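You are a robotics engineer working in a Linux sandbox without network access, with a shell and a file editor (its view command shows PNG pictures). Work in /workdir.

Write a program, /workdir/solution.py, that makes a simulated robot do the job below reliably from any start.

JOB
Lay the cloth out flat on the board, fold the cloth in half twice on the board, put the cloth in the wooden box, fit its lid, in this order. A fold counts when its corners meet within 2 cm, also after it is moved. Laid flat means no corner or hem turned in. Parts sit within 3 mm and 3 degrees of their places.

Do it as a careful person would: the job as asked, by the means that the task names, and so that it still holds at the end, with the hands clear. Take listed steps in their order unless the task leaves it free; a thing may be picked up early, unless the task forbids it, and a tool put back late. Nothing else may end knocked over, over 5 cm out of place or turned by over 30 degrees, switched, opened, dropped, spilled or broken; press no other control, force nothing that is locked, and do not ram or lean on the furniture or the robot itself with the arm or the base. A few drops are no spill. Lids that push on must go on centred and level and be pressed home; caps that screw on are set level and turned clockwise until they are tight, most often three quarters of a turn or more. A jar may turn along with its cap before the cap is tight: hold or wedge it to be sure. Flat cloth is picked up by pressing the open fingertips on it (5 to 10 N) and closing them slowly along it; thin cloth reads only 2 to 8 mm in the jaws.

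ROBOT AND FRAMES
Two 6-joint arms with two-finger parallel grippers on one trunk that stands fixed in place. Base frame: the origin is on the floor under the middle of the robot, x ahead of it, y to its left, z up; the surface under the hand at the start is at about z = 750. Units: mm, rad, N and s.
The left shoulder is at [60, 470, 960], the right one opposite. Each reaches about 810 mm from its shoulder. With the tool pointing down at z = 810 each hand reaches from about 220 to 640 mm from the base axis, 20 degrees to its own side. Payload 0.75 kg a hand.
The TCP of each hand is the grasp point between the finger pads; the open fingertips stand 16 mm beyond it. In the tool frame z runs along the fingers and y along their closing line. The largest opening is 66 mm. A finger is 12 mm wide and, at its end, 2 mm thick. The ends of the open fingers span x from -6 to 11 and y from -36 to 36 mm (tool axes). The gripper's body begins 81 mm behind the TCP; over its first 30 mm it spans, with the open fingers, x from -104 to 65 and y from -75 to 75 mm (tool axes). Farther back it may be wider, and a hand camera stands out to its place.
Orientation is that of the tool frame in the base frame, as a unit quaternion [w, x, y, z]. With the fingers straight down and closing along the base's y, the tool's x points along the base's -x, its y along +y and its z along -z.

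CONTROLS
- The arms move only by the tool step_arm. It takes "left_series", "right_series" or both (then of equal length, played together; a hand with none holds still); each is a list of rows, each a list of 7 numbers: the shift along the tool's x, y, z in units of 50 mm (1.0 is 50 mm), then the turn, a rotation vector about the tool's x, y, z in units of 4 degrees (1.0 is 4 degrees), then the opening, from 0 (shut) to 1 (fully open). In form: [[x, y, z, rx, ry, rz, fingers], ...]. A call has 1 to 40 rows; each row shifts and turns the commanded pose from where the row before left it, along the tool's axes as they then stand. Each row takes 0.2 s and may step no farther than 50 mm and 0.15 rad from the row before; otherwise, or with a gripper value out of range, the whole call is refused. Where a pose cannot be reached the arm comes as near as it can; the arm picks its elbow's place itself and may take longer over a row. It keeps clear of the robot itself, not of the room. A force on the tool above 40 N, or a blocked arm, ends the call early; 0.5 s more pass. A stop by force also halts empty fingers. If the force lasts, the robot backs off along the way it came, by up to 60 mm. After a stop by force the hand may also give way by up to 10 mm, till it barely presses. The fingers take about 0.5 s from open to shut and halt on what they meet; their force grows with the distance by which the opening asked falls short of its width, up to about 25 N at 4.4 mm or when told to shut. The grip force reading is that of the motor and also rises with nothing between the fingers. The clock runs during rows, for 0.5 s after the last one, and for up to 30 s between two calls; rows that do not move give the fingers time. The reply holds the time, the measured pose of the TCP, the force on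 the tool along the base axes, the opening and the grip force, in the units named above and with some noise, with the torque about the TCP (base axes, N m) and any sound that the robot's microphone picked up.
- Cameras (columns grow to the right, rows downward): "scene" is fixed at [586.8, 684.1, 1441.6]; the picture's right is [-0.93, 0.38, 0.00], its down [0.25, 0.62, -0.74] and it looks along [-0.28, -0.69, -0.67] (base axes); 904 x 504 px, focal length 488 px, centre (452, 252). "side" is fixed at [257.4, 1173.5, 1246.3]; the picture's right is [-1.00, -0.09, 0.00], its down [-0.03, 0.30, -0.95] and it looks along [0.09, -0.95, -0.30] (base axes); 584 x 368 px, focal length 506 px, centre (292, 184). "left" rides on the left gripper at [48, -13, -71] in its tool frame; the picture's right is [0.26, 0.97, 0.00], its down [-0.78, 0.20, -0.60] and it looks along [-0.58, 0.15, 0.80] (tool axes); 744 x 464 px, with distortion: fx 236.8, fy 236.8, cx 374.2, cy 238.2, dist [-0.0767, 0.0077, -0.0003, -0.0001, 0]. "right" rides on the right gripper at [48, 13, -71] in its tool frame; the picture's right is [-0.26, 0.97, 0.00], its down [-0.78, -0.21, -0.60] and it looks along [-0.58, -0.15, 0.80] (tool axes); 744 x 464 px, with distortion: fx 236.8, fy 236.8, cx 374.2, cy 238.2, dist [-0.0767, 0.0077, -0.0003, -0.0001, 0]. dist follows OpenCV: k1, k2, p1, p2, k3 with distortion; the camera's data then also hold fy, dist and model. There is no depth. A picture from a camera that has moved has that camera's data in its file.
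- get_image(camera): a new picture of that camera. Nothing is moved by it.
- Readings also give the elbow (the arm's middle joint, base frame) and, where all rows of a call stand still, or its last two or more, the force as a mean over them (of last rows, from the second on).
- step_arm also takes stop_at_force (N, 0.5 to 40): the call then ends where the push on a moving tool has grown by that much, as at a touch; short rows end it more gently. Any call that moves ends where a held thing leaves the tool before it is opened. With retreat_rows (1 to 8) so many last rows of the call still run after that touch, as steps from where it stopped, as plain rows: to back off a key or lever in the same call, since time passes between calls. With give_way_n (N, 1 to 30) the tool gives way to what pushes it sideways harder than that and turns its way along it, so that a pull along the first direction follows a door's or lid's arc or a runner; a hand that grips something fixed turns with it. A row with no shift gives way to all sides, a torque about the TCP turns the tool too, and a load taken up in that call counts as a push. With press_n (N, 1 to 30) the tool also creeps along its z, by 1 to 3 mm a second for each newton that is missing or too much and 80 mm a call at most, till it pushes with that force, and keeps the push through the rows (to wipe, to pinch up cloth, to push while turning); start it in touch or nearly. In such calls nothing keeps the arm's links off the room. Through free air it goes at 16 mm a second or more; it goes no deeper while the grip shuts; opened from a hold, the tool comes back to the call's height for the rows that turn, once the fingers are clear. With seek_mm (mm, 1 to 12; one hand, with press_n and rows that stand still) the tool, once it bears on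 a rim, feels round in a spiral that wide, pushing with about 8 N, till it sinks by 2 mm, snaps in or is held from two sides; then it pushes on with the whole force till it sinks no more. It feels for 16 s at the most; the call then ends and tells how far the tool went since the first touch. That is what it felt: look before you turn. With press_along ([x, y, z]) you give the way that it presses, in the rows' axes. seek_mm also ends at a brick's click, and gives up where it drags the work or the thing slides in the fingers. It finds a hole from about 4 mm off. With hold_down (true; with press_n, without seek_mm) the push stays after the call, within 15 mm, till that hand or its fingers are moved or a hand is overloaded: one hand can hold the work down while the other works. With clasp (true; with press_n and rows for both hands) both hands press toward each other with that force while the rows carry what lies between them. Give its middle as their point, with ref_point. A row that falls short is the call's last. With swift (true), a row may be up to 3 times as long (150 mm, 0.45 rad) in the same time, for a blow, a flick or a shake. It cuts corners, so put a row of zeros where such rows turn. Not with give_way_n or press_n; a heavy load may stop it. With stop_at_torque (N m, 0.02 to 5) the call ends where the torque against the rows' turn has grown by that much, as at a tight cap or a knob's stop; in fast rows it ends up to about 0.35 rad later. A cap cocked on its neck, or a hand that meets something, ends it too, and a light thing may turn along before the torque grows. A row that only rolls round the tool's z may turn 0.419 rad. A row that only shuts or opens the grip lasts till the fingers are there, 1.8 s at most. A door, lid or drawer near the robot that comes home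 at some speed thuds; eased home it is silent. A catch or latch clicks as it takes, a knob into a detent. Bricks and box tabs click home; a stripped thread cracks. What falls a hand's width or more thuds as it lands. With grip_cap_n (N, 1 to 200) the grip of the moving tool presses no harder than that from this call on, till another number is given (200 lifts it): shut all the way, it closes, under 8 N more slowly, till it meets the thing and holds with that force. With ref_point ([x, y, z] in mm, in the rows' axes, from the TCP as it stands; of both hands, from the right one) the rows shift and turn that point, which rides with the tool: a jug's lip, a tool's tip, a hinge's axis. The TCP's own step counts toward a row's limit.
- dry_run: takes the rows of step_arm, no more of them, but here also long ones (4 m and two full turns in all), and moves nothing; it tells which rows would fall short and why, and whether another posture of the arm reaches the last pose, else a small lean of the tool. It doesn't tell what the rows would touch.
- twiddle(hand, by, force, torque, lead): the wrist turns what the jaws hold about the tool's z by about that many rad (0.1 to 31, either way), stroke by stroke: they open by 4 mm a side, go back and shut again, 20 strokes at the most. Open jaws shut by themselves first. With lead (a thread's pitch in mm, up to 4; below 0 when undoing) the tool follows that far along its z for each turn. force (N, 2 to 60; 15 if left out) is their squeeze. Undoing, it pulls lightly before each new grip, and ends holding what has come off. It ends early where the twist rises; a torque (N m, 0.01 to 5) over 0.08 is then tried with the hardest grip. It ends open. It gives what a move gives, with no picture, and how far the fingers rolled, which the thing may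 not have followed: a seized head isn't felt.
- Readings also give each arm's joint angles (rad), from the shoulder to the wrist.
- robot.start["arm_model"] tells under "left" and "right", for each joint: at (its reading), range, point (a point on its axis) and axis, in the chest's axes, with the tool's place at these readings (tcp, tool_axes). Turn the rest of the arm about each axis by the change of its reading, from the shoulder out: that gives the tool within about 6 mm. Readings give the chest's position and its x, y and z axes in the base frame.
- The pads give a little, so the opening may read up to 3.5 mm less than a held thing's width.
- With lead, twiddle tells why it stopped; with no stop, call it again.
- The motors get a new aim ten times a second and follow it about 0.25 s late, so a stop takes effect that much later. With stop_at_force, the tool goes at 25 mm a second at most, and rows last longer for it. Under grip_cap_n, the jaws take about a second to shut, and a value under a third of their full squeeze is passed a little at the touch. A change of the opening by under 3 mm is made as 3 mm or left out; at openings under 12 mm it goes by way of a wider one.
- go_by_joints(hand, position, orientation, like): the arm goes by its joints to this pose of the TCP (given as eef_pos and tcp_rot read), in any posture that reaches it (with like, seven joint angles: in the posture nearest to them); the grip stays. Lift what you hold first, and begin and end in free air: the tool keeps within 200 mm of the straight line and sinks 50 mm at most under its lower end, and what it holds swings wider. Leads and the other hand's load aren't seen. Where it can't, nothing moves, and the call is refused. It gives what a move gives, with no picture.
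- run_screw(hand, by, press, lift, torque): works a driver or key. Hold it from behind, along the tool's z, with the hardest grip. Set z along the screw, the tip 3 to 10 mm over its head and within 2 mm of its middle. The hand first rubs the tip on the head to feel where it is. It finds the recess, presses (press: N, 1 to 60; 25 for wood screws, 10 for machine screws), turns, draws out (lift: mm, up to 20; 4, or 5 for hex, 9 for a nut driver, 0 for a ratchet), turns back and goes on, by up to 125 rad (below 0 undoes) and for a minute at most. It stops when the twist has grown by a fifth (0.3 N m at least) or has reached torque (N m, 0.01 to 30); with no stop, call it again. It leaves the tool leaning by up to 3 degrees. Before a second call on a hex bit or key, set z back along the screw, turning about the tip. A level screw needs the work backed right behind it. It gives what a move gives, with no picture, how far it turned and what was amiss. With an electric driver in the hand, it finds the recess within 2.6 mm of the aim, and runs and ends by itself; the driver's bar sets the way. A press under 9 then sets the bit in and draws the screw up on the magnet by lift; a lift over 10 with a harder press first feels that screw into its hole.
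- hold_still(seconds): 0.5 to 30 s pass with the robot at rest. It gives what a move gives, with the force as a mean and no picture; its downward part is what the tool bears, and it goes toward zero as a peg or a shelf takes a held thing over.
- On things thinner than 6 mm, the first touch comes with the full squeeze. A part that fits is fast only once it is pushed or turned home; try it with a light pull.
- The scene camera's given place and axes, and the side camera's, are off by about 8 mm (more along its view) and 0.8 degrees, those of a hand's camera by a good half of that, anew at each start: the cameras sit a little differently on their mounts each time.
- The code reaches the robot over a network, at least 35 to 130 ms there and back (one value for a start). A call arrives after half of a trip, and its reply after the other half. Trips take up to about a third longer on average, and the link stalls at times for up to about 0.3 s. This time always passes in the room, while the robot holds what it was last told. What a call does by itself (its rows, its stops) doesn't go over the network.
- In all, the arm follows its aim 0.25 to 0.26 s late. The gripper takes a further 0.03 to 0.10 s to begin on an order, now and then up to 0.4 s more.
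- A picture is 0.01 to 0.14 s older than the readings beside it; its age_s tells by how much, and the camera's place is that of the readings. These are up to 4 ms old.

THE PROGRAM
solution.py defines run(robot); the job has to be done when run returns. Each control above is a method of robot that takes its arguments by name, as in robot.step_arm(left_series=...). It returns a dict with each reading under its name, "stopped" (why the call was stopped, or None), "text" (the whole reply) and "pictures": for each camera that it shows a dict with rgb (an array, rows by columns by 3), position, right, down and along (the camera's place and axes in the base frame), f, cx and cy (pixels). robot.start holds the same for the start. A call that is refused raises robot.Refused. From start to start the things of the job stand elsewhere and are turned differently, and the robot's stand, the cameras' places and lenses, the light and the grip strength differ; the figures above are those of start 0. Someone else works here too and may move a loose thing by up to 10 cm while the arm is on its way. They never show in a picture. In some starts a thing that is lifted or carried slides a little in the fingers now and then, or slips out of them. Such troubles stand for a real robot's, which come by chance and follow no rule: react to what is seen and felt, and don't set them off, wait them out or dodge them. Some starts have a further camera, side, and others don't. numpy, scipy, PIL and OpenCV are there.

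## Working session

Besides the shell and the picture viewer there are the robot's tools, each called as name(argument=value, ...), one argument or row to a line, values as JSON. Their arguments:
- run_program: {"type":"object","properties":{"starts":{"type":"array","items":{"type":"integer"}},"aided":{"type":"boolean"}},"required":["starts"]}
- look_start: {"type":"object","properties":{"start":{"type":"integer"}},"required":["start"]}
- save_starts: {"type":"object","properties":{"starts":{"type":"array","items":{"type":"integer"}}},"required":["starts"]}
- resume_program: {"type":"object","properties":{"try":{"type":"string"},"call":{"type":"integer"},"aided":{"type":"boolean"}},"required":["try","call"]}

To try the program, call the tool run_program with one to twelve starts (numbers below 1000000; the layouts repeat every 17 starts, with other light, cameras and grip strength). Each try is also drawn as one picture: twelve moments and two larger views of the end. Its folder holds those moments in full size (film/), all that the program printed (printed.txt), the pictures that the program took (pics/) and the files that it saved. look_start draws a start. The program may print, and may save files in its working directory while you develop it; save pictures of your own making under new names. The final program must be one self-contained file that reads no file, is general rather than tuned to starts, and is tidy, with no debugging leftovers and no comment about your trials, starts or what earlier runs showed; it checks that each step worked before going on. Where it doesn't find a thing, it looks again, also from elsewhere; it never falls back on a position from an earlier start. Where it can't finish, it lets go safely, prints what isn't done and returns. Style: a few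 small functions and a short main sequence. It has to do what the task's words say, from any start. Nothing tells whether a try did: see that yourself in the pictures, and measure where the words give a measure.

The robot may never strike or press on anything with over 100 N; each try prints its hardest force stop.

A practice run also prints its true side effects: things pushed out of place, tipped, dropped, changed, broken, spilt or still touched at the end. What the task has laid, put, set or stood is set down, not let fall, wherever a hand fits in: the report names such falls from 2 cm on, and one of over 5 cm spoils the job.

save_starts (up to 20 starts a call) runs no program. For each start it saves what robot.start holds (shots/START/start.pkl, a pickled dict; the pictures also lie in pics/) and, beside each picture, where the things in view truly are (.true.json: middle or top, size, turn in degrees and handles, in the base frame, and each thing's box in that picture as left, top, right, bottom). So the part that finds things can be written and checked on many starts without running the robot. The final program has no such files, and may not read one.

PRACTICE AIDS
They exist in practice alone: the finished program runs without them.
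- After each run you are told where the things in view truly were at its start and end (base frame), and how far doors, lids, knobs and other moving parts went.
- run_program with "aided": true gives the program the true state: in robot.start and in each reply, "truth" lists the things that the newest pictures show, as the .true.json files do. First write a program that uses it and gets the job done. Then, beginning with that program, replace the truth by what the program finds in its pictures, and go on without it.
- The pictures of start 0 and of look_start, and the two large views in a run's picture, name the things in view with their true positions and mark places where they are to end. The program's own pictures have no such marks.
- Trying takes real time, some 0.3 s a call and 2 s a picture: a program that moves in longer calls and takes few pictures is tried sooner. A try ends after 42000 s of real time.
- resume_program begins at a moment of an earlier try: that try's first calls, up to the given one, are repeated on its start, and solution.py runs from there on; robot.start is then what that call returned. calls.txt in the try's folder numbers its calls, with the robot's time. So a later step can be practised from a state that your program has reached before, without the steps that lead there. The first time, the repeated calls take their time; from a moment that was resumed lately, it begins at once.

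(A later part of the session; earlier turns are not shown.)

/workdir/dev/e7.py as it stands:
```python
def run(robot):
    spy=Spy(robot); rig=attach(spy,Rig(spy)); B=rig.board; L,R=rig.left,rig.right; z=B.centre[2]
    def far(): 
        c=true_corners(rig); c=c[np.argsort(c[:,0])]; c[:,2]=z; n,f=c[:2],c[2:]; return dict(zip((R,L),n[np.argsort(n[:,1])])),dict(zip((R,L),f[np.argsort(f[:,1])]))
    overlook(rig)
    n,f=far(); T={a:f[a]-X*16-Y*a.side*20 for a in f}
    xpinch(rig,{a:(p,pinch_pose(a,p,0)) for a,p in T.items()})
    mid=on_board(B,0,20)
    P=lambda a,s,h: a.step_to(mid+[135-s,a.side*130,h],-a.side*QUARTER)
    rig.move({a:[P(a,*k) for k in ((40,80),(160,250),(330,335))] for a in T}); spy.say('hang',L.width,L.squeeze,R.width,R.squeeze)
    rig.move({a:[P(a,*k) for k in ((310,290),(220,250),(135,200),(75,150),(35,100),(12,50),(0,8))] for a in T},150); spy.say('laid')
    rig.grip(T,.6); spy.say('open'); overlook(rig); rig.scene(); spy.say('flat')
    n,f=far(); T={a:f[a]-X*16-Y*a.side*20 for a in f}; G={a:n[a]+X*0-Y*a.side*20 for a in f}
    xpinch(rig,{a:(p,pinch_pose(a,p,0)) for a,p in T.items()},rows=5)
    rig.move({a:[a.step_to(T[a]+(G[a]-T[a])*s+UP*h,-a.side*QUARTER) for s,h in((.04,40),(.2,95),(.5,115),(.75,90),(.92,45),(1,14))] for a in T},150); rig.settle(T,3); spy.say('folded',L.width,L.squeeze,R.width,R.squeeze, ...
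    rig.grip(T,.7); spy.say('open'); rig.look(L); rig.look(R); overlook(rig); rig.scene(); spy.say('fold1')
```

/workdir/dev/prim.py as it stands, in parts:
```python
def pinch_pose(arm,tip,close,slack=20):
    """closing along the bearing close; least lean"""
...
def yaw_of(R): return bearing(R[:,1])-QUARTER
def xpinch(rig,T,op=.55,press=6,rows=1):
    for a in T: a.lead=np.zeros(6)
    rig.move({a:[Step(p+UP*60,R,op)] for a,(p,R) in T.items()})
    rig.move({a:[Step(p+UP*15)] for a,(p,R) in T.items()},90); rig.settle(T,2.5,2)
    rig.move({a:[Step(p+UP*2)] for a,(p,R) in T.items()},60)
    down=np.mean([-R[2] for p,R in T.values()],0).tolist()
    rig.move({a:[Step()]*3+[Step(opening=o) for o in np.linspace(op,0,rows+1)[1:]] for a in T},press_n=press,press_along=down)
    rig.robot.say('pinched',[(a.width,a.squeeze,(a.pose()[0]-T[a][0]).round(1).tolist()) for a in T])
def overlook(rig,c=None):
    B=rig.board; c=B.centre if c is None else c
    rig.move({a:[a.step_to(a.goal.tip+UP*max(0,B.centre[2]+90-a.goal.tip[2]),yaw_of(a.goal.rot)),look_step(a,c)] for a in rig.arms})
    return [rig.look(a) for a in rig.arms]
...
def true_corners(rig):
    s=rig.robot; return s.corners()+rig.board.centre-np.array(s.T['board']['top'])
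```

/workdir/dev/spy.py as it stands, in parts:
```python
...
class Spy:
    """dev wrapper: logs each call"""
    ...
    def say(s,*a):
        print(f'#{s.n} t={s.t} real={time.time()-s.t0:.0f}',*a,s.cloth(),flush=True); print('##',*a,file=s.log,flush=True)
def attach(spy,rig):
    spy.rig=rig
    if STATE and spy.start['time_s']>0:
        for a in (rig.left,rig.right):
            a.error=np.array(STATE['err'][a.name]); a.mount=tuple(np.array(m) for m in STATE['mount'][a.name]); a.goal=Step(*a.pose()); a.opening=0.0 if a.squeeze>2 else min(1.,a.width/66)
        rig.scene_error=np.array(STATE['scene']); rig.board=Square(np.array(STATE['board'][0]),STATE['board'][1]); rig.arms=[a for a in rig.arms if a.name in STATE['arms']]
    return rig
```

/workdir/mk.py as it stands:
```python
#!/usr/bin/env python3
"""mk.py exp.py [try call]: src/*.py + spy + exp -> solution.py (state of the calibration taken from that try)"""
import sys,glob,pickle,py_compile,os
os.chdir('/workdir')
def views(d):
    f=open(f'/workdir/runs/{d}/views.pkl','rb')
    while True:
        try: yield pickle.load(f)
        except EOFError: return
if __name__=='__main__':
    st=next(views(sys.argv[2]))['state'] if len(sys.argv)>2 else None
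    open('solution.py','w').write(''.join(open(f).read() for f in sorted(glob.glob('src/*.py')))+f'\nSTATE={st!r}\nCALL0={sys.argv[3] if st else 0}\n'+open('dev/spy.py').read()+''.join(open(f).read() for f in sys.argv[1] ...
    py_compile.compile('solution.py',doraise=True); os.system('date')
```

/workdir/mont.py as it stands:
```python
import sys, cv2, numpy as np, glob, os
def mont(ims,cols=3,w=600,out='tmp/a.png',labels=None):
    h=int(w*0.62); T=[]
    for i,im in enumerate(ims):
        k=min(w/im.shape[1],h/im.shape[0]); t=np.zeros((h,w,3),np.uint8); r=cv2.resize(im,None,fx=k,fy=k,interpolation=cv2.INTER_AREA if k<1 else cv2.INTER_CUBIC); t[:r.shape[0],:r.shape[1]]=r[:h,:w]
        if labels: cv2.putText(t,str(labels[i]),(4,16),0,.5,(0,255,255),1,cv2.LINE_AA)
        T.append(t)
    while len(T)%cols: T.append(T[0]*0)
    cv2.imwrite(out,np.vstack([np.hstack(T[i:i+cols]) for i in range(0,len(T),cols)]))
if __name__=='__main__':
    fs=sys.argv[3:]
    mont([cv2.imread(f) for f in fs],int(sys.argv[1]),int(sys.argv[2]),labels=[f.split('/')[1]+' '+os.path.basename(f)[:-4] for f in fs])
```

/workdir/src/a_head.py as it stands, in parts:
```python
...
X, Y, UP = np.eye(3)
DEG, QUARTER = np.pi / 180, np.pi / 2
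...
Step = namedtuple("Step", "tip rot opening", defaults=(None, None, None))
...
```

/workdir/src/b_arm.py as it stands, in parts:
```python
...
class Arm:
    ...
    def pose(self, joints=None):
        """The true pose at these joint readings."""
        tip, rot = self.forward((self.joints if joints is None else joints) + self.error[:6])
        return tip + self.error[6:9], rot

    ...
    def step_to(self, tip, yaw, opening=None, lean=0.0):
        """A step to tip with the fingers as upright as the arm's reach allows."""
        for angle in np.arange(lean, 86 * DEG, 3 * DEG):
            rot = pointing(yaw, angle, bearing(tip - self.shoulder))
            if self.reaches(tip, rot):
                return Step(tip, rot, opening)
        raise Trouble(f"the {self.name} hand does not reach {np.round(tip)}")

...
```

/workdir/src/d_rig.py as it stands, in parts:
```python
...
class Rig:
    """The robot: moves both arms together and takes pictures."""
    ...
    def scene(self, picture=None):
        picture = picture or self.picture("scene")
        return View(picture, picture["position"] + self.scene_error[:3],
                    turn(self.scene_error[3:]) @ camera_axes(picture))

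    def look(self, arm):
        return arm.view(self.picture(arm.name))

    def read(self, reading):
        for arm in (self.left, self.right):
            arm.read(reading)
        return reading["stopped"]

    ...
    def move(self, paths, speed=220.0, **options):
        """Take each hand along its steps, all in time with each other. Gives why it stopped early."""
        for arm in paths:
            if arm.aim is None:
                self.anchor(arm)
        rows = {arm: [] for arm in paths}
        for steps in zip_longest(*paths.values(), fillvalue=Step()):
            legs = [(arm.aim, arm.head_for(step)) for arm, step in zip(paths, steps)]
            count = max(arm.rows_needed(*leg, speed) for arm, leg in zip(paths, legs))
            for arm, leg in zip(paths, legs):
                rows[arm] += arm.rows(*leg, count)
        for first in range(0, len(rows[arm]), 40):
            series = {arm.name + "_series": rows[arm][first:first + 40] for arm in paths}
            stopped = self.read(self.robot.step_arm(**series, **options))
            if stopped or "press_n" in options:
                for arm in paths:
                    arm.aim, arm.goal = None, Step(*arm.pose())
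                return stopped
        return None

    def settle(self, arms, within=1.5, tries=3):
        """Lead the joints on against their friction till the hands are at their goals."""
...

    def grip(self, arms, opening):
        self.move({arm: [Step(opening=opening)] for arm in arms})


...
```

```bash
cd /workdir && cat > lg <<'E'
#!/bin/bash
# lg dir from to [c]: compact log
awk -v a=$2 -v b=$3 '/^[0-9]/{n=$1} n>=a&&n<=b' runs/$1/log.txt | ( [ -z "$4" ] && grep -v '^ *cloth' || cat ) | sed -e 's/  */ /g' -e 's/lag=\[[^]]*\] //' -e 's/\[ /[/g'
E
chmod +x lg; ./lg 009_start0 106 115; ./lg 009_start0 123 128; python3 mont.py 2 744 $(ls runs/009_start0/pics/*{left,right}.png | sort | tail -4)
```

```text
106 pic left overlook/look
107 pic right overlook/look
108 xpinch t=128.2 
 l [479.7 111.9 807.5] e=[-3.8 0.6 -1.7] F=[1.7, -1.1, 2.5] w=36.6 g=0.0
 r [477.4 -149.7 801.3] e=[-6.1 -3. -7.9] F=[-7.2, -6.0, 1.5] w=36.9 g=0.0
109 xpinch t=129.4 
 l [480.8 111.5 761. ] e=[-2.7 0.2 -3.2] F=[1.3, -0.8, 2.3] w=36.6 g=0.0
 r [481.9 -146.9 760.5] e=[-1.6 -0.2 -3.7] F=[1.5, 1.5, 2.6] w=36.9 g=0.1
110 xpinch/settle t=130.2 
 l [482.1 112.5 759.4] e=[-1.4 1.2 -4.8] F=[-2.6, 2.6, 1.1] w=36.6 g=0.0
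 r [480.1 -147.9 758.1] e=[-3.4 -1.2 -6.1] F=[3.6, 2.2, 0.6] w=36.9 g=0.0
111 xpinch/settle t=131.1 
 l [483.1 111.8 760.8] e=[-0.4 0.5 -3.5] F=[-2.8, 2.0, -1.1] w=36.6 g=0.1
 r [484. -148. 758.] e=[0.5 -1.3 -6.2] F=[-1.7, -0.9, -2.9] w=36.9 g=0.0
112 xpinch t=132.1 
 l [486.7 109.4 758. ] e=[3.3 -1.9 6.8] F=[-3.7, 2.5, 3.2] w=36.6 g=0.0
 r [487.6 -145.2 758.1] e=[4.1 1.5 6.9] F=[-3.5, -2.3, 2.1] w=36.9 g=0.1
113 xpinch t=138.3 
 l [489.3 107.2 748. ] e=[5.8 -4.1 -3.2] F=[-4.4, 4.0, 7.8] w=0.0 g=19.7
 r [490.5 -142.5 752.8] e=[7. 4.2 1.6] F=[-7.0, -3.7, 7.7] w=1.5 g=0.5
## pinched [(1.5, 0.5, [7.0, 4.2, 3.6]), (0.0, 19.7, [5.8, -4.1, -1.2])]
114 go_by_joints anchor t=139.1 
 r [489.9 -141.6 752.8] e=[-0.7 0.9 0. ] F=[-1.0, -0.2, 8.4] w=1.5 g=0.5
115 go_by_joints anchor t=139.9 
 l [489.3 107.2 748. ] e=[0. 0. 0.] F=[-2.2, 1.4, 9.0] w=0.0 g=19.4
123 xpinch t=154.6 
 l [483.3 113.2 805.7] e=[-2.1 0.9 -3.5] F=[2.4, -2.1, 2.6] w=36.0 g=0.0
 r [485.1 -146.7 801.4] e=[-6.4 -1. -7.8] F=[-7.8, -5.9, 2.0] w=36.0 g=0.0
124 xpinch t=155.8 
 l [483.7 113.5 759.1] e=[-1.8 1.2 -5.1] F=[1.6, -0.4, 2.1] w=36.0 g=0.1
 r [488. -144.8 760.6] e=[-3.5 0.9 -3.7] F=[1.0, 1.2, 2.6] w=36.0 g=0.0
125 xpinch/settle t=156.6 
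 l [483.2 113.8 759.7] e=[-2.3 1.5 -4.6] F=[-6.6, 5.8, -0.1] w=36.0 g=0.2
 r [490.8 -147.1 761.9] e=[-0.7 -1.4 -2.3] F=[-2.3, -1.0, 0.8] w=36.0 g=0.2
126 xpinch/settle t=157.4 
 l [482.9 114.1 758.8] e=[-2.6 1.8 -5.4] F=[6.4, -5.6, 0.3] w=36.0 g=0.0
 r [487.7 -147.7 758.1] e=[-3.8 -2. -6.1] F=[4.9, 3.5, 0.1] w=36.0 g=0.0
127 xpinch t=158.3 
 l [484.9 112.4 756.3] e=[-0.5 0.1 5.1] F=[2.2, -1.7, 3.1] w=36.0 g=0.1
 r [489.8 -146.8 754. ] e=[-1.7 -1.1 2.8] F=[0.8, 0.9, 2.1] w=36.0 g=0.0
128 xpinch t=162.6 
 l [486.7 111.4 748. ] e=[1.2 -0.9 -3.2] F=[0.4, -1.3, 7.8] w=2.4 g=24.6
 r [493.5 -147.3 752.9] e=[2. -1.6 1.7] F=[0.0, -0.8, 9.8] w=2.4 g=25.6
## pinched [(2.4, 25.6, [2.0, -1.6, 3.7]), (2.4, 24.6, [1.2, -0.9, -1.2])]
```

View /workdir/tmp/a.png

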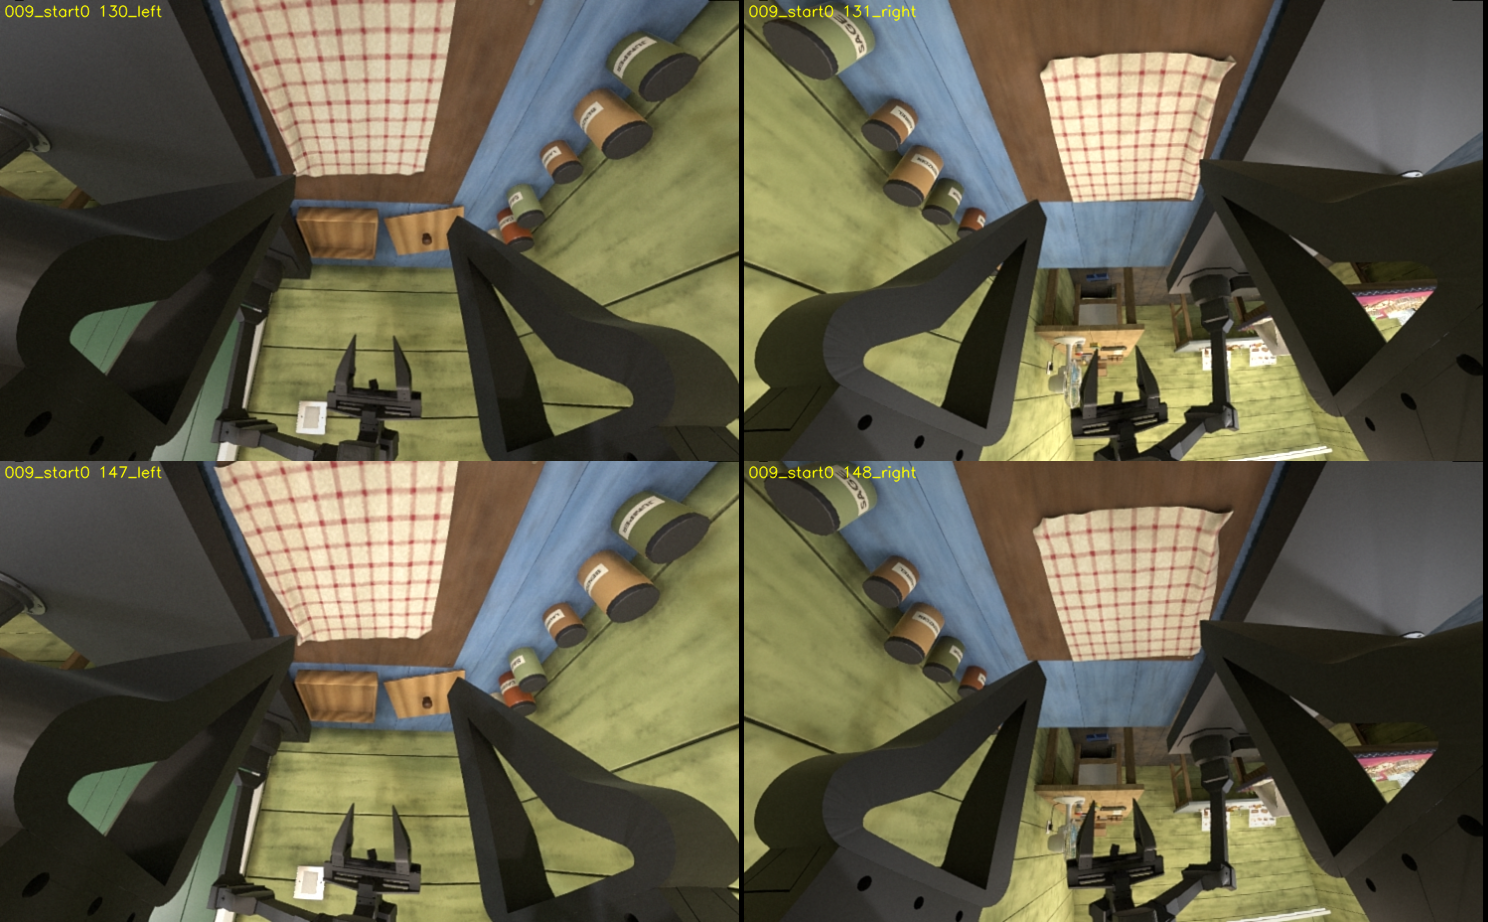

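```bash
cd /workdir && sed -i 's/op=.55,press=6,rows=1/op=.55,press=6,rows=5/; s/; rig.settle(T,2.5,2)//' dev/prim.py && python3 - <<'E'
s=open('dev/prim.py').read()
s=s.replace("""    rig.move({a:[Step(p+UP*15)] for a,(p,R) in T.items()},90)
    rig.move({a:[Step(p+UP*2)] for a,(p,R) in T.items()},60)""","""    rig.move({a:[Step(p+UP*15),Step(p+UP*5)] for a,(p,R) in T.items()},80)""")
open('dev/prim.py','w').write(s)
s=open('dev/e7.py').read()
s=s.replace('X*16','X*22').replace('rig.settle(T,3); ','').replace('n[a]+X*0','n[a]+X*20')
open('dev/e7.py','w').write(s)
E
./mk.py dev/prim.py+dev/e7.py 008_start0 100
```

```text
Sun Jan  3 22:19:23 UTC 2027
```

resume_program(
  try="006_start0",
  call=100,
  aided=true,
)

```text
start 0: the program ran to its end; ended at 169 s after 35 calls; force stops 0; side effects: none; picture: runs/010_start0/film.png
truly, at the start (base frame, mm): cloth middle [456.0, 279.0, 765.0], its own corners [[426.0, 346.0, 745.0], [372.0, 281.0, 751.0], [552.0, 269.0, 745.0], [464.0, 349.0, 746.0]], 23% lying open; board top [398.0, -69.0, 750.0], turned -91.0 degrees; cloth box top [301.0, -417.0, 750.0], turned -91.0 degrees; wooden lid middle [562.0, -417.0, 766.0], turned -73.0 degrees; wooden box middle [301.0, -417.0, 767.0], turned -91.0 degrees
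truly, at the end (base frame, mm): cloth middle [348.0, -109.0, 756.0], its own corners [[223.0, -233.0, 751.0], [312.0, -199.0, 753.0], [507.0, -82.0, 754.0], [295.0, 74.0, 754.0]], 57% lying open; board top [398.0, -69.0, 750.0], turned -91.0 degrees; cloth box top [301.0, -417.0, 750.0], turned -91.0 degrees; wooden lid middle [562.0, -417.0, 766.0], turned -73.0 degrees; wooden box middle [301.0, -417.0, 767.0], turned -91.0 degrees
#110 t=133.3 real=18 pinched [(2.4, 25.2, [0.0, 0.3, 3.7]), (2.4, 25.2, [0.5, -0.3, -1.4])] [[223, -181, 757], [477, -162, 751], [476, 130, 751], [201, 128, 753]] open=0.89 top=779.0
#113 t=138.1 real=33 hang 2.4 24.9 2.4 25.3 [[189, -222, 808], [206, -206, 1063], [205, 92, 1074], [191, 90, 812]] open=0.14 top=1090.0
#114 t=142.7 real=47 laid [[264, -216, 751], [528, -199, 751], [526, 95, 751], [264, 98, 754]] open=0.9 top=773.0
#115 t=144.5 real=51 open [[264, -216, 751], [546, -197, 751], [536, 102, 751], [264, 98, 754]] open=0.92 top=774.0
#119 t=147.1 real=56 flat [[264, -216, 751], [548, -197, 751], [562, 100, 751], [264, 98, 754]] open=0.96 top=765.0
#122 t=158.6 real=78 pinched [(7.8, 0.1, [-1.0, -1.3, 4.2]), (6.6, 0.0, [-0.1, 1.2, 1.0])] [[280, -225, 751], [555, -190, 751], [553, 96, 751], [273, 91, 754]] open=0.9 top=766.0
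#125 t=164.6 real=95 folded 0.0 10.1 2.4 21.5 [287.7  75.2 760.4] [ 288.1 -202.7  763.4] [[223, -233, 751], [306, -198, 753], [507, -82, 754], [295, 74, 753]] open=0.57 top=782.0
#129 t=166.1 real=101 open [[223, -233, 751], [312, -199, 753], [507, -82, 754], [295, 74, 754]] open=0.57 top=780.0
#135 t=168.7 real=106 fold1 [[223, -233, 751], [312, -199, 753], [507, -82, 754], [295, 74, 754]] open=0.57 top=780.0
```

```bash
cd /workdir && ./lg 010_start0 120 126 c; python3 mont.py 3 640 $(ls runs/010_start0/pics/*.png | sort | tail -11 | head -9)
```

```text
120 xpinch t=149.8 
 l [537.6 79.9 800.6] e=[-5.9 5.6 -8.6] F=[-11.9, 8.4, 1.9] w=36.0 g=0.2
 r [524.3 -186.6 800.5] e=[-5.2 -3.9 -8.7] F=[-7.0, -4.3, 1.1] w=36.0 g=0.1
121 xpinch t=151.3 
 l [540.9 78.3 749.7] e=[-2.6 4. -4.5] F=[-7.1, 5.7, 5.0] w=36.0 g=0.0
 r [527.7 -184.4 753.4] e=[-1.8 -1.7 -0.8] F=[1.2, 0.8, 8.1] w=35.7 g=0.1
 cloth [[264, -216, 751], [551, -196, 751], [562, 99, 751], [264, 98, 754]] open=0.96 top=764.0
122 xpinch t=158.6 stopped in row 7 (right hand): the held thing left the tool; the commanded pose is now the measured one
 l [543.4 75.5 750.2] e=[-0.1 1.2 -4. ] F=[-3.4, 3.3, 3.6] w=6.6 g=0.0
 r [528.5 -184. 753.4] e=[-1. -1.3 -0.8] F=[0.3, 0.2, 4.3] w=7.8 g=0.1
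 cloth [[280, -225, 751], [555, -190, 751], [553, 96, 751], [273, 91, 754]] open=0.9 top=766.0
## pinched [(7.8, 0.1, [-1.0, -1.3, 4.2]), (6.6, 0.0, [-0.1, 1.2, 1.0])]
123 go_by_joints anchor t=160.0 
 r [527.9 -183.9 753.4] e=[-0.6 0.1 -0. ] F=[-3.5, -2.6, 8.1] w=6.9 g=0.1
 cloth [[281, -226, 751], [558, -180, 752], [553, 96, 751], [274, 90, 754]] open=0.89 top=766.0
124 go_by_joints anchor t=160.8 
 l [543. 75.7 750.2] e=[-0.4 0.2 -0.1] F=[-4.2, 2.3, 6.1] w=6.9 g=0.1
125 t=164.6 
 l [287.7 75.2 760.4] e=[0.2 2.8 -2.9] F=[1.9, -1.3, 3.2] w=0.0 g=10.1
 r [288.1 -202.7 763.4] e=[0.6 -1. 0.2] F=[1.7, 0.9, 3.8] w=2.4 g=21.5
 cloth [[223, -233, 751], [306, -198, 753], [507, -82, 754], [295, 74, 753]] open=0.57 top=782.0
## folded 0.0 10.1 2.4 21.5 [287.7 75.2 760.4] [288.1 -202.7 763.4]
126 pic left look
```

View /workdir/tmp/a.png

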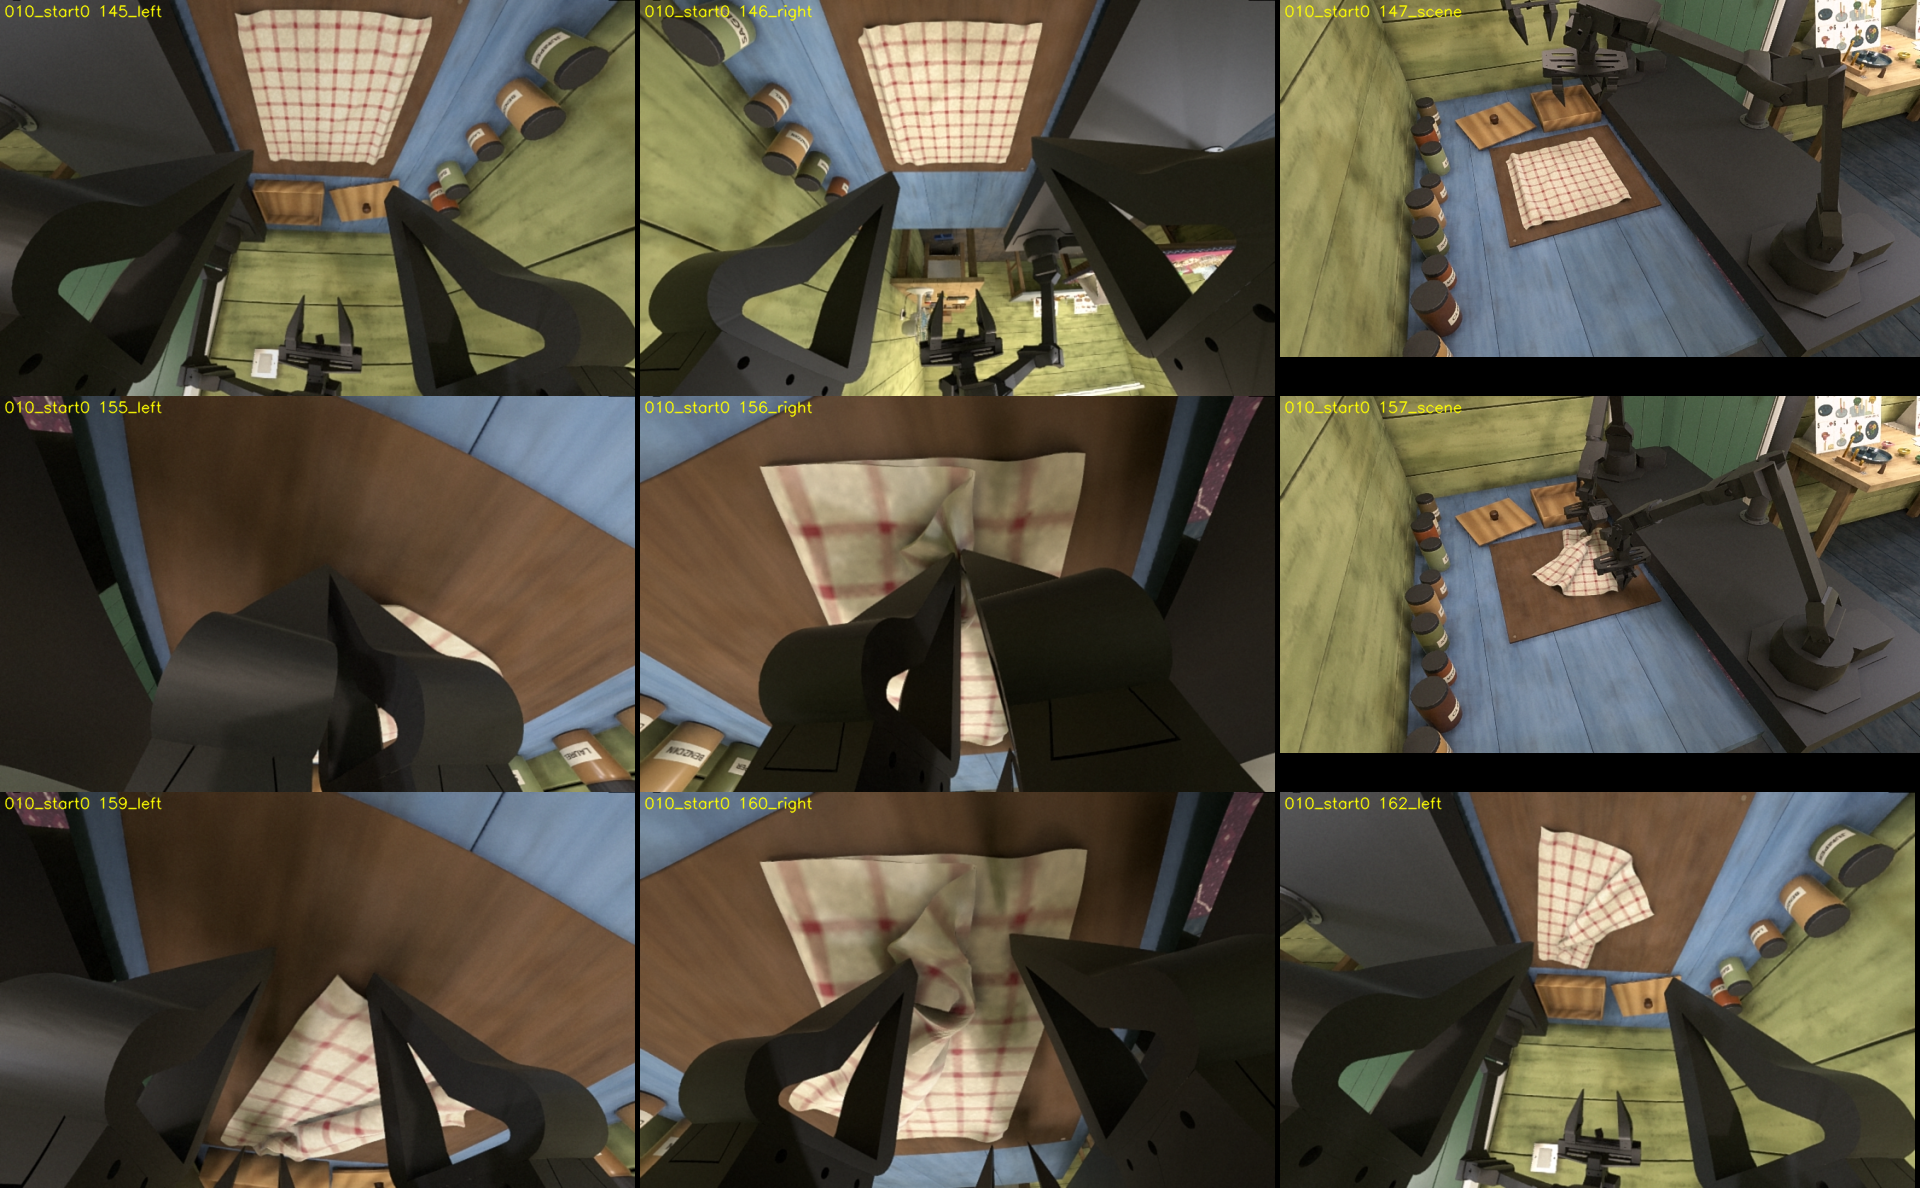

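```bash
cd /workdir
python3 - <<'E'
s=open('src/d_rig.py').read()
s=s.replace("""            stopped = self.read(self.robot.step_arm(**series, **options))
            if stopped or "press_n" in options:
                for arm in paths:""","""            if stopped := self.read(self.robot.step_arm(**series, **options)):
                for arm in paths:""")
s=s.replace('''    def grip(self''','''    def press(self, arms, force, openings, **options):
        """Press straight down while the fingers go through these openings."""
        rows = [[0.0] * 6 + [float(opening)] for opening in openings]
        stopped = self.read(self.robot.step_arm(
            **{arm.name + "_series": rows for arm in arms}, press_n=force,
            press_along=np.mean([-arm.pose()[1][2] for arm in arms], 0).tolist(), **options))
        for arm in arms:
            arm.aim, arm.goal, arm.opening = None, Step(*arm.pose()), openings[-1]
        return stopped

    def grip(self''')
open('src/d_rig.py','w').write(s)
s=open('dev/prim.py').read()
a=s.index("    down=np.mean"); b=s.index("    rig.robot.say('pinched'")
s=s[:a]+"""    st=rig.press(T,press,[op]*2+list(np.linspace(op,0,rows+1))); k=0
    while k<3 and (st or min(a.squeeze for a in T)<10): st=rig.press(T,press,[0]*3); k+=1
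"""+s[b:].replace("'pinched',","'pinched',k,")
open('dev/prim.py','w').write(s)
E
cat > dev/e8.py <<'E'
def run(robot):
    spy=Spy(robot); rig=attach(spy,Rig(spy)); B=rig.board; L,R=rig.left,rig.right; z=B.centre[2]
    def far(): 
        c=true_corners(rig); c=c[np.argsort(c[:,0])]; c[:,2]=z; n,f=c[:2],c[2:]; return dict(zip((R,L),n[np.argsort(n[:,1])])),dict(zip((R,L),f[np.argsort(f[:,1])]))
    n,f=far(); ins=OP*33+4; T={a:n[a]+X*ins-Y*a.side*SIDE for a in f}; G={a:f[a]+X*0-Y*a.side*SIDE for a in f}
    xpinch(rig,{a:(p,pinch_pose(a,p,0,0)) for a,p in T.items()},op=OP,rows=4)
    rig.move({a:[a.step_to(T[a]+(G[a]-T[a])*s+UP*h,-a.side*QUARTER) for s,h in((.04,40),(.2,95),(.5,115),(.75,90),(.88,55),(.95,H))] for a in T},150); spy.say('folded',L.width,R.width,L.pose()[0],R.pose()[0]); rig.look(L); rig.look(R)
    rig.grip(T,.7); spy.say('open'); rig.look(L); rig.look(R); overlook(rig); spy.say('fold1')
E
(echo "OP,SIDE,H=.36,20,22"; cat dev/e8.py) > tmp/e.py; ./mk.py dev/prim.py+tmp/e.py 008_start0 119
```

```text
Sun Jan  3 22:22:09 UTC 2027
```

```bash
cd /workdir && sed -n '98,122p' runs/010_start0/calls.txt | paste -sd' '; head -3 runs/010_start0/calls.txt
```

```text
98 121.6 s get_image 99 121.7 s get_image 100 121.8 s get_image 101 121.9 s get_image 102 122.0 s get_image 103 122.9 s go_by_joints 104 123.7 s go_by_joints 105 125.7 s step_arm 106 125.8 s get_image 107 125.9 s get_image 108 128.1 s step_arm 109 129.5 s step_arm 110 133.3 s step_arm 111 134.1 s go_by_joints 112 134.9 s go_by_joints 113 138.1 s step_arm 114 142.7 s step_arm 115 144.5 s step_arm 116 147.1 s step_arm 117 147.2 s get_image 118 147.3 s get_image 119 147.4 s get_image 120 149.8 s step_arm 121 151.3 s step_arm 122 158.6 s step_arm
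1 2.4 s step_arm
2 2.5 s get_image
3 3.5 s step_arm
```

resume_program(
  try="010_start0",
  call=119,
  aided=true,
)

```text
start 0: the program ran to its end; ended at 172 s after 18 calls; force stops 0; side effects: none; picture: runs/011_start0/film.png
truly, at the start (base frame, mm): cloth middle [456.0, 279.0, 765.0], its own corners [[426.0, 346.0, 745.0], [372.0, 281.0, 751.0], [552.0, 269.0, 745.0], [464.0, 349.0, 746.0]], 23% lying open; board top [398.0, -69.0, 750.0], turned -91.0 degrees; cloth box top [301.0, -417.0, 750.0], turned -91.0 degrees; wooden lid middle [562.0, -417.0, 766.0], turned -73.0 degrees; wooden box middle [301.0, -417.0, 767.0], turned -91.0 degrees
truly, at the end (base frame, mm): cloth middle [470.0, -14.0, 756.0], its own corners [[295.0, -56.0, 751.0], [536.0, -176.0, 751.0], [600.0, 118.0, 751.0], [533.0, 98.0, 754.0]], 63% lying open; board top [398.0, -69.0, 750.0], turned -91.0 degrees; cloth box top [301.0, -417.0, 750.0], turned -91.0 degrees; wooden lid middle [562.0, -417.0, 766.0], turned -73.0 degrees; wooden box middle [301.0, -417.0, 767.0], turned -91.0 degrees
#126 t=160.8 real=32 pinched 0 [(0.0, 19.3, [0.0, 0.6, 2.7]), (9.0, 25.1, [3.2, 0.2, -0.3])] [[263, -215, 751], [554, -186, 751], [548, 114, 751], [267, 94, 751]] open=0.95 top=766.0
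#129 t=166.1 real=48 folded 2.1 0.0 [547.7  74.1 766.1] [ 531.  -187.   763.5] [[295, -56, 751], [536, -176, 751], [600, 118, 751], [535, 96, 754]] open=0.62 top=777.0
#132 t=168.6 real=54 open [[295, -56, 751], [536, -176, 751], [600, 118, 751], [532, 99, 754]] open=0.63 top=776.0
#137 t=171.8 real=60 fold1 [[295, -56, 751], [536, -176, 751], [600, 118, 751], [533, 98, 754]] open=0.63 top=776.0
```

```bash
cd /workdir && cat > last <<'E'
#!/bin/bash
# last n cols w: montage of the last n pictures of the newest run
d=$(ls -d runs/* | tail -1); python3 mont.py ${2:-3} ${3:-500} $(ls $d/pics/*.png | sort | tail -$1)
E
chmod +x last; ./last 6 2 640
```

```text
(no output)
```

View /workdir/tmp/a.png

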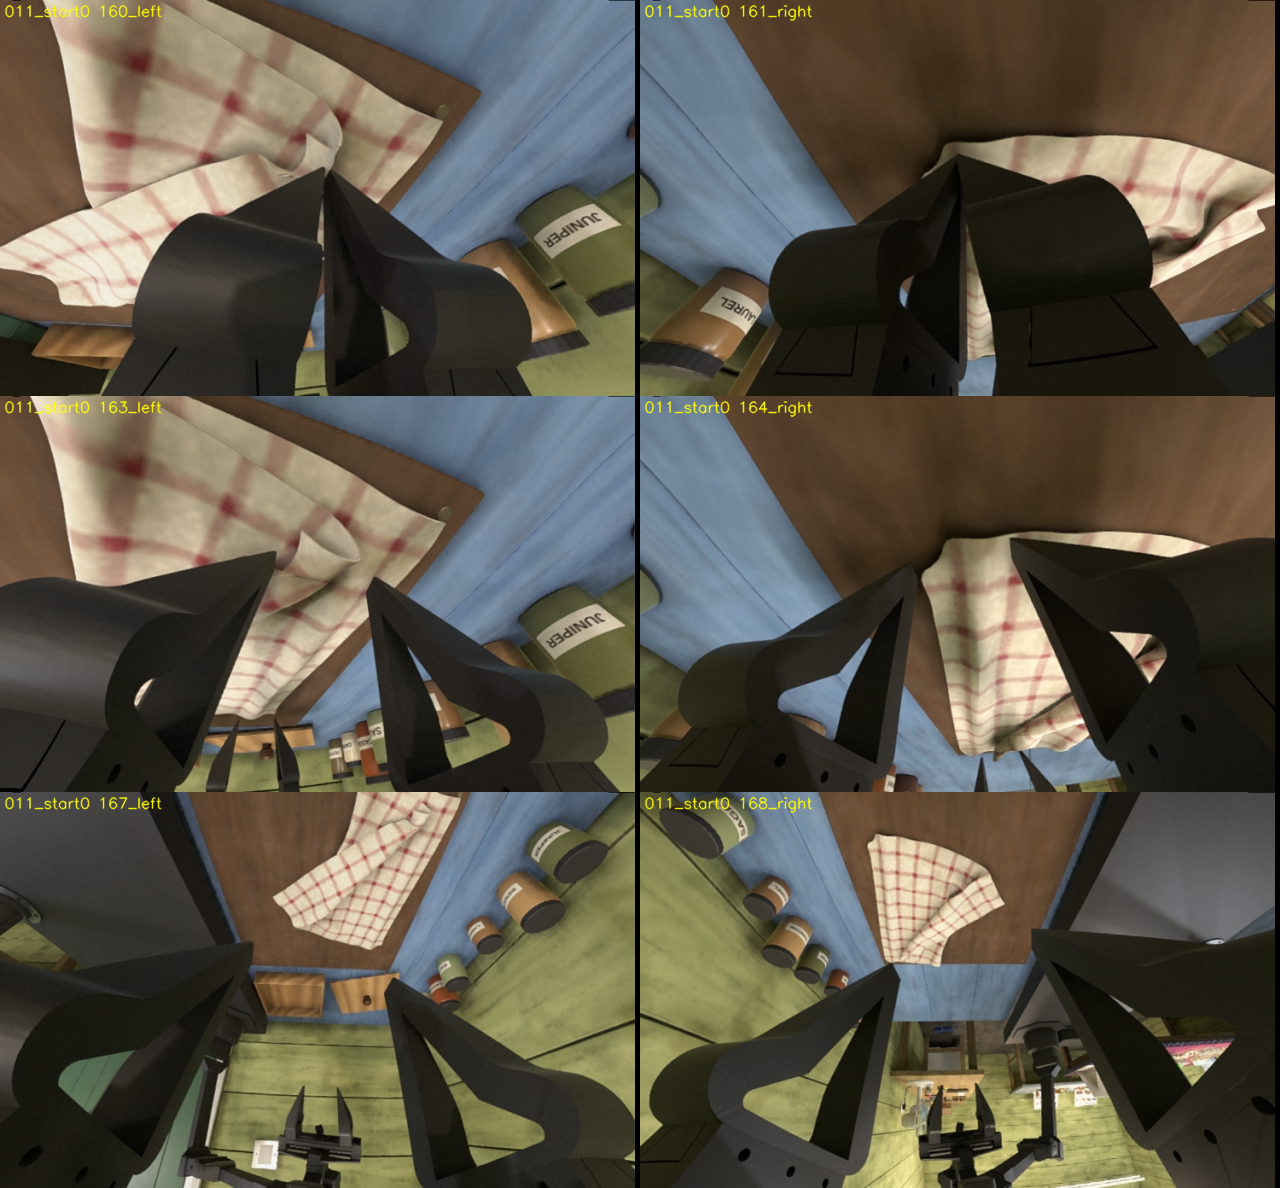

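```bash
cd /workdir && cat > dev/e9.py <<'E'
def run(robot):
    spy=Spy(robot); rig=attach(spy,Rig(spy)); B=rig.board; L,R=rig.left,rig.right; z=B.centre[2]
    c=true_corners(rig); c[:,2]=z; c=c[np.argsort(c[:,1])]
    T={R:c[:2].mean(0)+Y*22,L:c[2:].mean(0)-Y*22}
    xpinch(rig,{a:(p,pinch_pose(a,p,0,0)) for a,p in T.items()},op=.7,rows=6,press=7)
    def go(K,v=130): rig.move({a:[a.step_to(T[a]+X*s+UP*h,-a.side*QUARTER) for s,h in K] for a in T},v)
    go(((10,60),(40,130),(90,160))); spy.say('hang',L.width,R.width); rig.scene()
    go(((70,135),(10,115),(-40,85),(-75,50),(-95,12))); spy.say('laid',L.width,R.width); rig.scene()
    rig.grip(T,.5); spy.say('open'); overlook(rig); spy.say('fold1')
    cen=np.array(spy.T['cloth']['centre'])+B.centre-spy.T['board']['top']; cen[2]=z
    Rr=pinch_pose(R,cen,QUARTER,0); xpinch(rig,{R:(cen,Rr)},op=.9,rows=8,press=8)
    def go(K,v=130): rig.move({R:[R.step_to(cen+Y*s+UP*h,yaw_of(Rr)) for s,h in K]},v)
    go(((10,60),(40,130),(90,160))); spy.say('hang',R.width); rig.scene(); rig.look(L)
    go(((70,130),(10,112),(-40,85),(-75,50),(-95,14))); spy.say('laid',R.width); rig.scene()
    rig.grip([R],.5); spy.say('open'); overlook(rig); spy.say('fold2')
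E
./mk.py dev/prim.py+dev/e9.py 008_start0 119
```

```text
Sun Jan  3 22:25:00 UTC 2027
```

resume_program(
  try="010_start0",
  call=119,
  aided=true,
)

```text
start 0: the program ran to its end; ended at 189 s after 30 calls; force stops 0; side effects: none; picture: runs/012_start0/film.png
truly, at the start (base frame, mm): cloth middle [456.0, 279.0, 765.0], its own corners [[426.0, 346.0, 745.0], [372.0, 281.0, 751.0], [552.0, 269.0, 745.0], [464.0, 349.0, 746.0]], 23% lying open; board top [398.0, -69.0, 750.0], turned -91.0 degrees; cloth box top [301.0, -417.0, 750.0], turned -91.0 degrees; wooden lid middle [562.0, -417.0, 766.0], turned -73.0 degrees; wooden box middle [301.0, -417.0, 767.0], turned -91.0 degrees
truly, at the end (base frame, mm): cloth middle [379.0, -71.0, 766.0], its own corners [[370.0, -128.0, 751.0], [435.0, -44.0, 764.0], [445.0, -8.0, 751.0], [376.0, 52.0, 766.0]], 26% lying open; board top [398.0, -69.0, 750.0], turned -91.0 degrees; cloth box top [301.0, -417.0, 750.0], turned -91.0 degrees; wooden lid middle [562.0, -417.0, 766.0], turned -73.0 degrees; wooden box middle [301.0, -417.0, 767.0], turned -91.0 degrees
#126 t=156.3 real=17 pinched 0 [(2.1, 25.4, [-1.4, -0.2, 3.4]), (2.4, 24.8, [3.2, 2.0, -0.8])] [[283, -217, 751], [543, -200, 751], [552, 102, 751], [284, 98, 754]] open=0.88 top=775.0
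#129 t=160.4 real=32 hang 2.4 2.1 [[498, -220, 778], [528, -194, 751], [506, 114, 768], [503, 93, 764]] open=0.11 top=917.0
#131 t=163.5 real=43 laid 2.4 2.1 [[424, -229, 754], [466, -206, 751], [452, 104, 751], [452, 87, 752]] open=0.52 top=777.0
#133 t=164.6 real=47 open [[425, -229, 754], [466, -206, 751], [452, 104, 751], [453, 87, 752]] open=0.54 top=767.0
#136 t=167.0 real=50 fold1 [[425, -229, 754], [466, -206, 751], [452, 104, 751], [453, 87, 752]] open=0.54 top=767.0
#139 t=177.0 real=70 pinched 0 [(9.3, 24.0, [-2.1, -0.1, 4.0])] [[425, -208, 754], [462, -186, 751], [454, 81, 754], [453, 68, 754]] open=0.46 top=774.0
#141 t=180.2 real=80 hang 8.7 [[359, -110, 754], [437, 6, 768], [454, 21, 751], [450, 59, 765]] open=0.21 top=913.0
#144 t=183.4 real=91 laid 8.7 [[370, -128, 751], [437, -47, 764], [447, -14, 754], [379, 53, 762]] open=0.25 top=803.0
#146 t=184.5 real=95 open [[370, -128, 751], [435, -44, 764], [445, -9, 751], [376, 52, 766]] open=0.25 top=804.0
#149 t=188.7 real=100 fold2 [[370, -128, 751], [435, -44, 764], [445, -8, 751], [376, 52, 766]] open=0.26 top=804.0
```

```bash
cd /workdir && ./last 9 3 620
```

```text
(no output)
```

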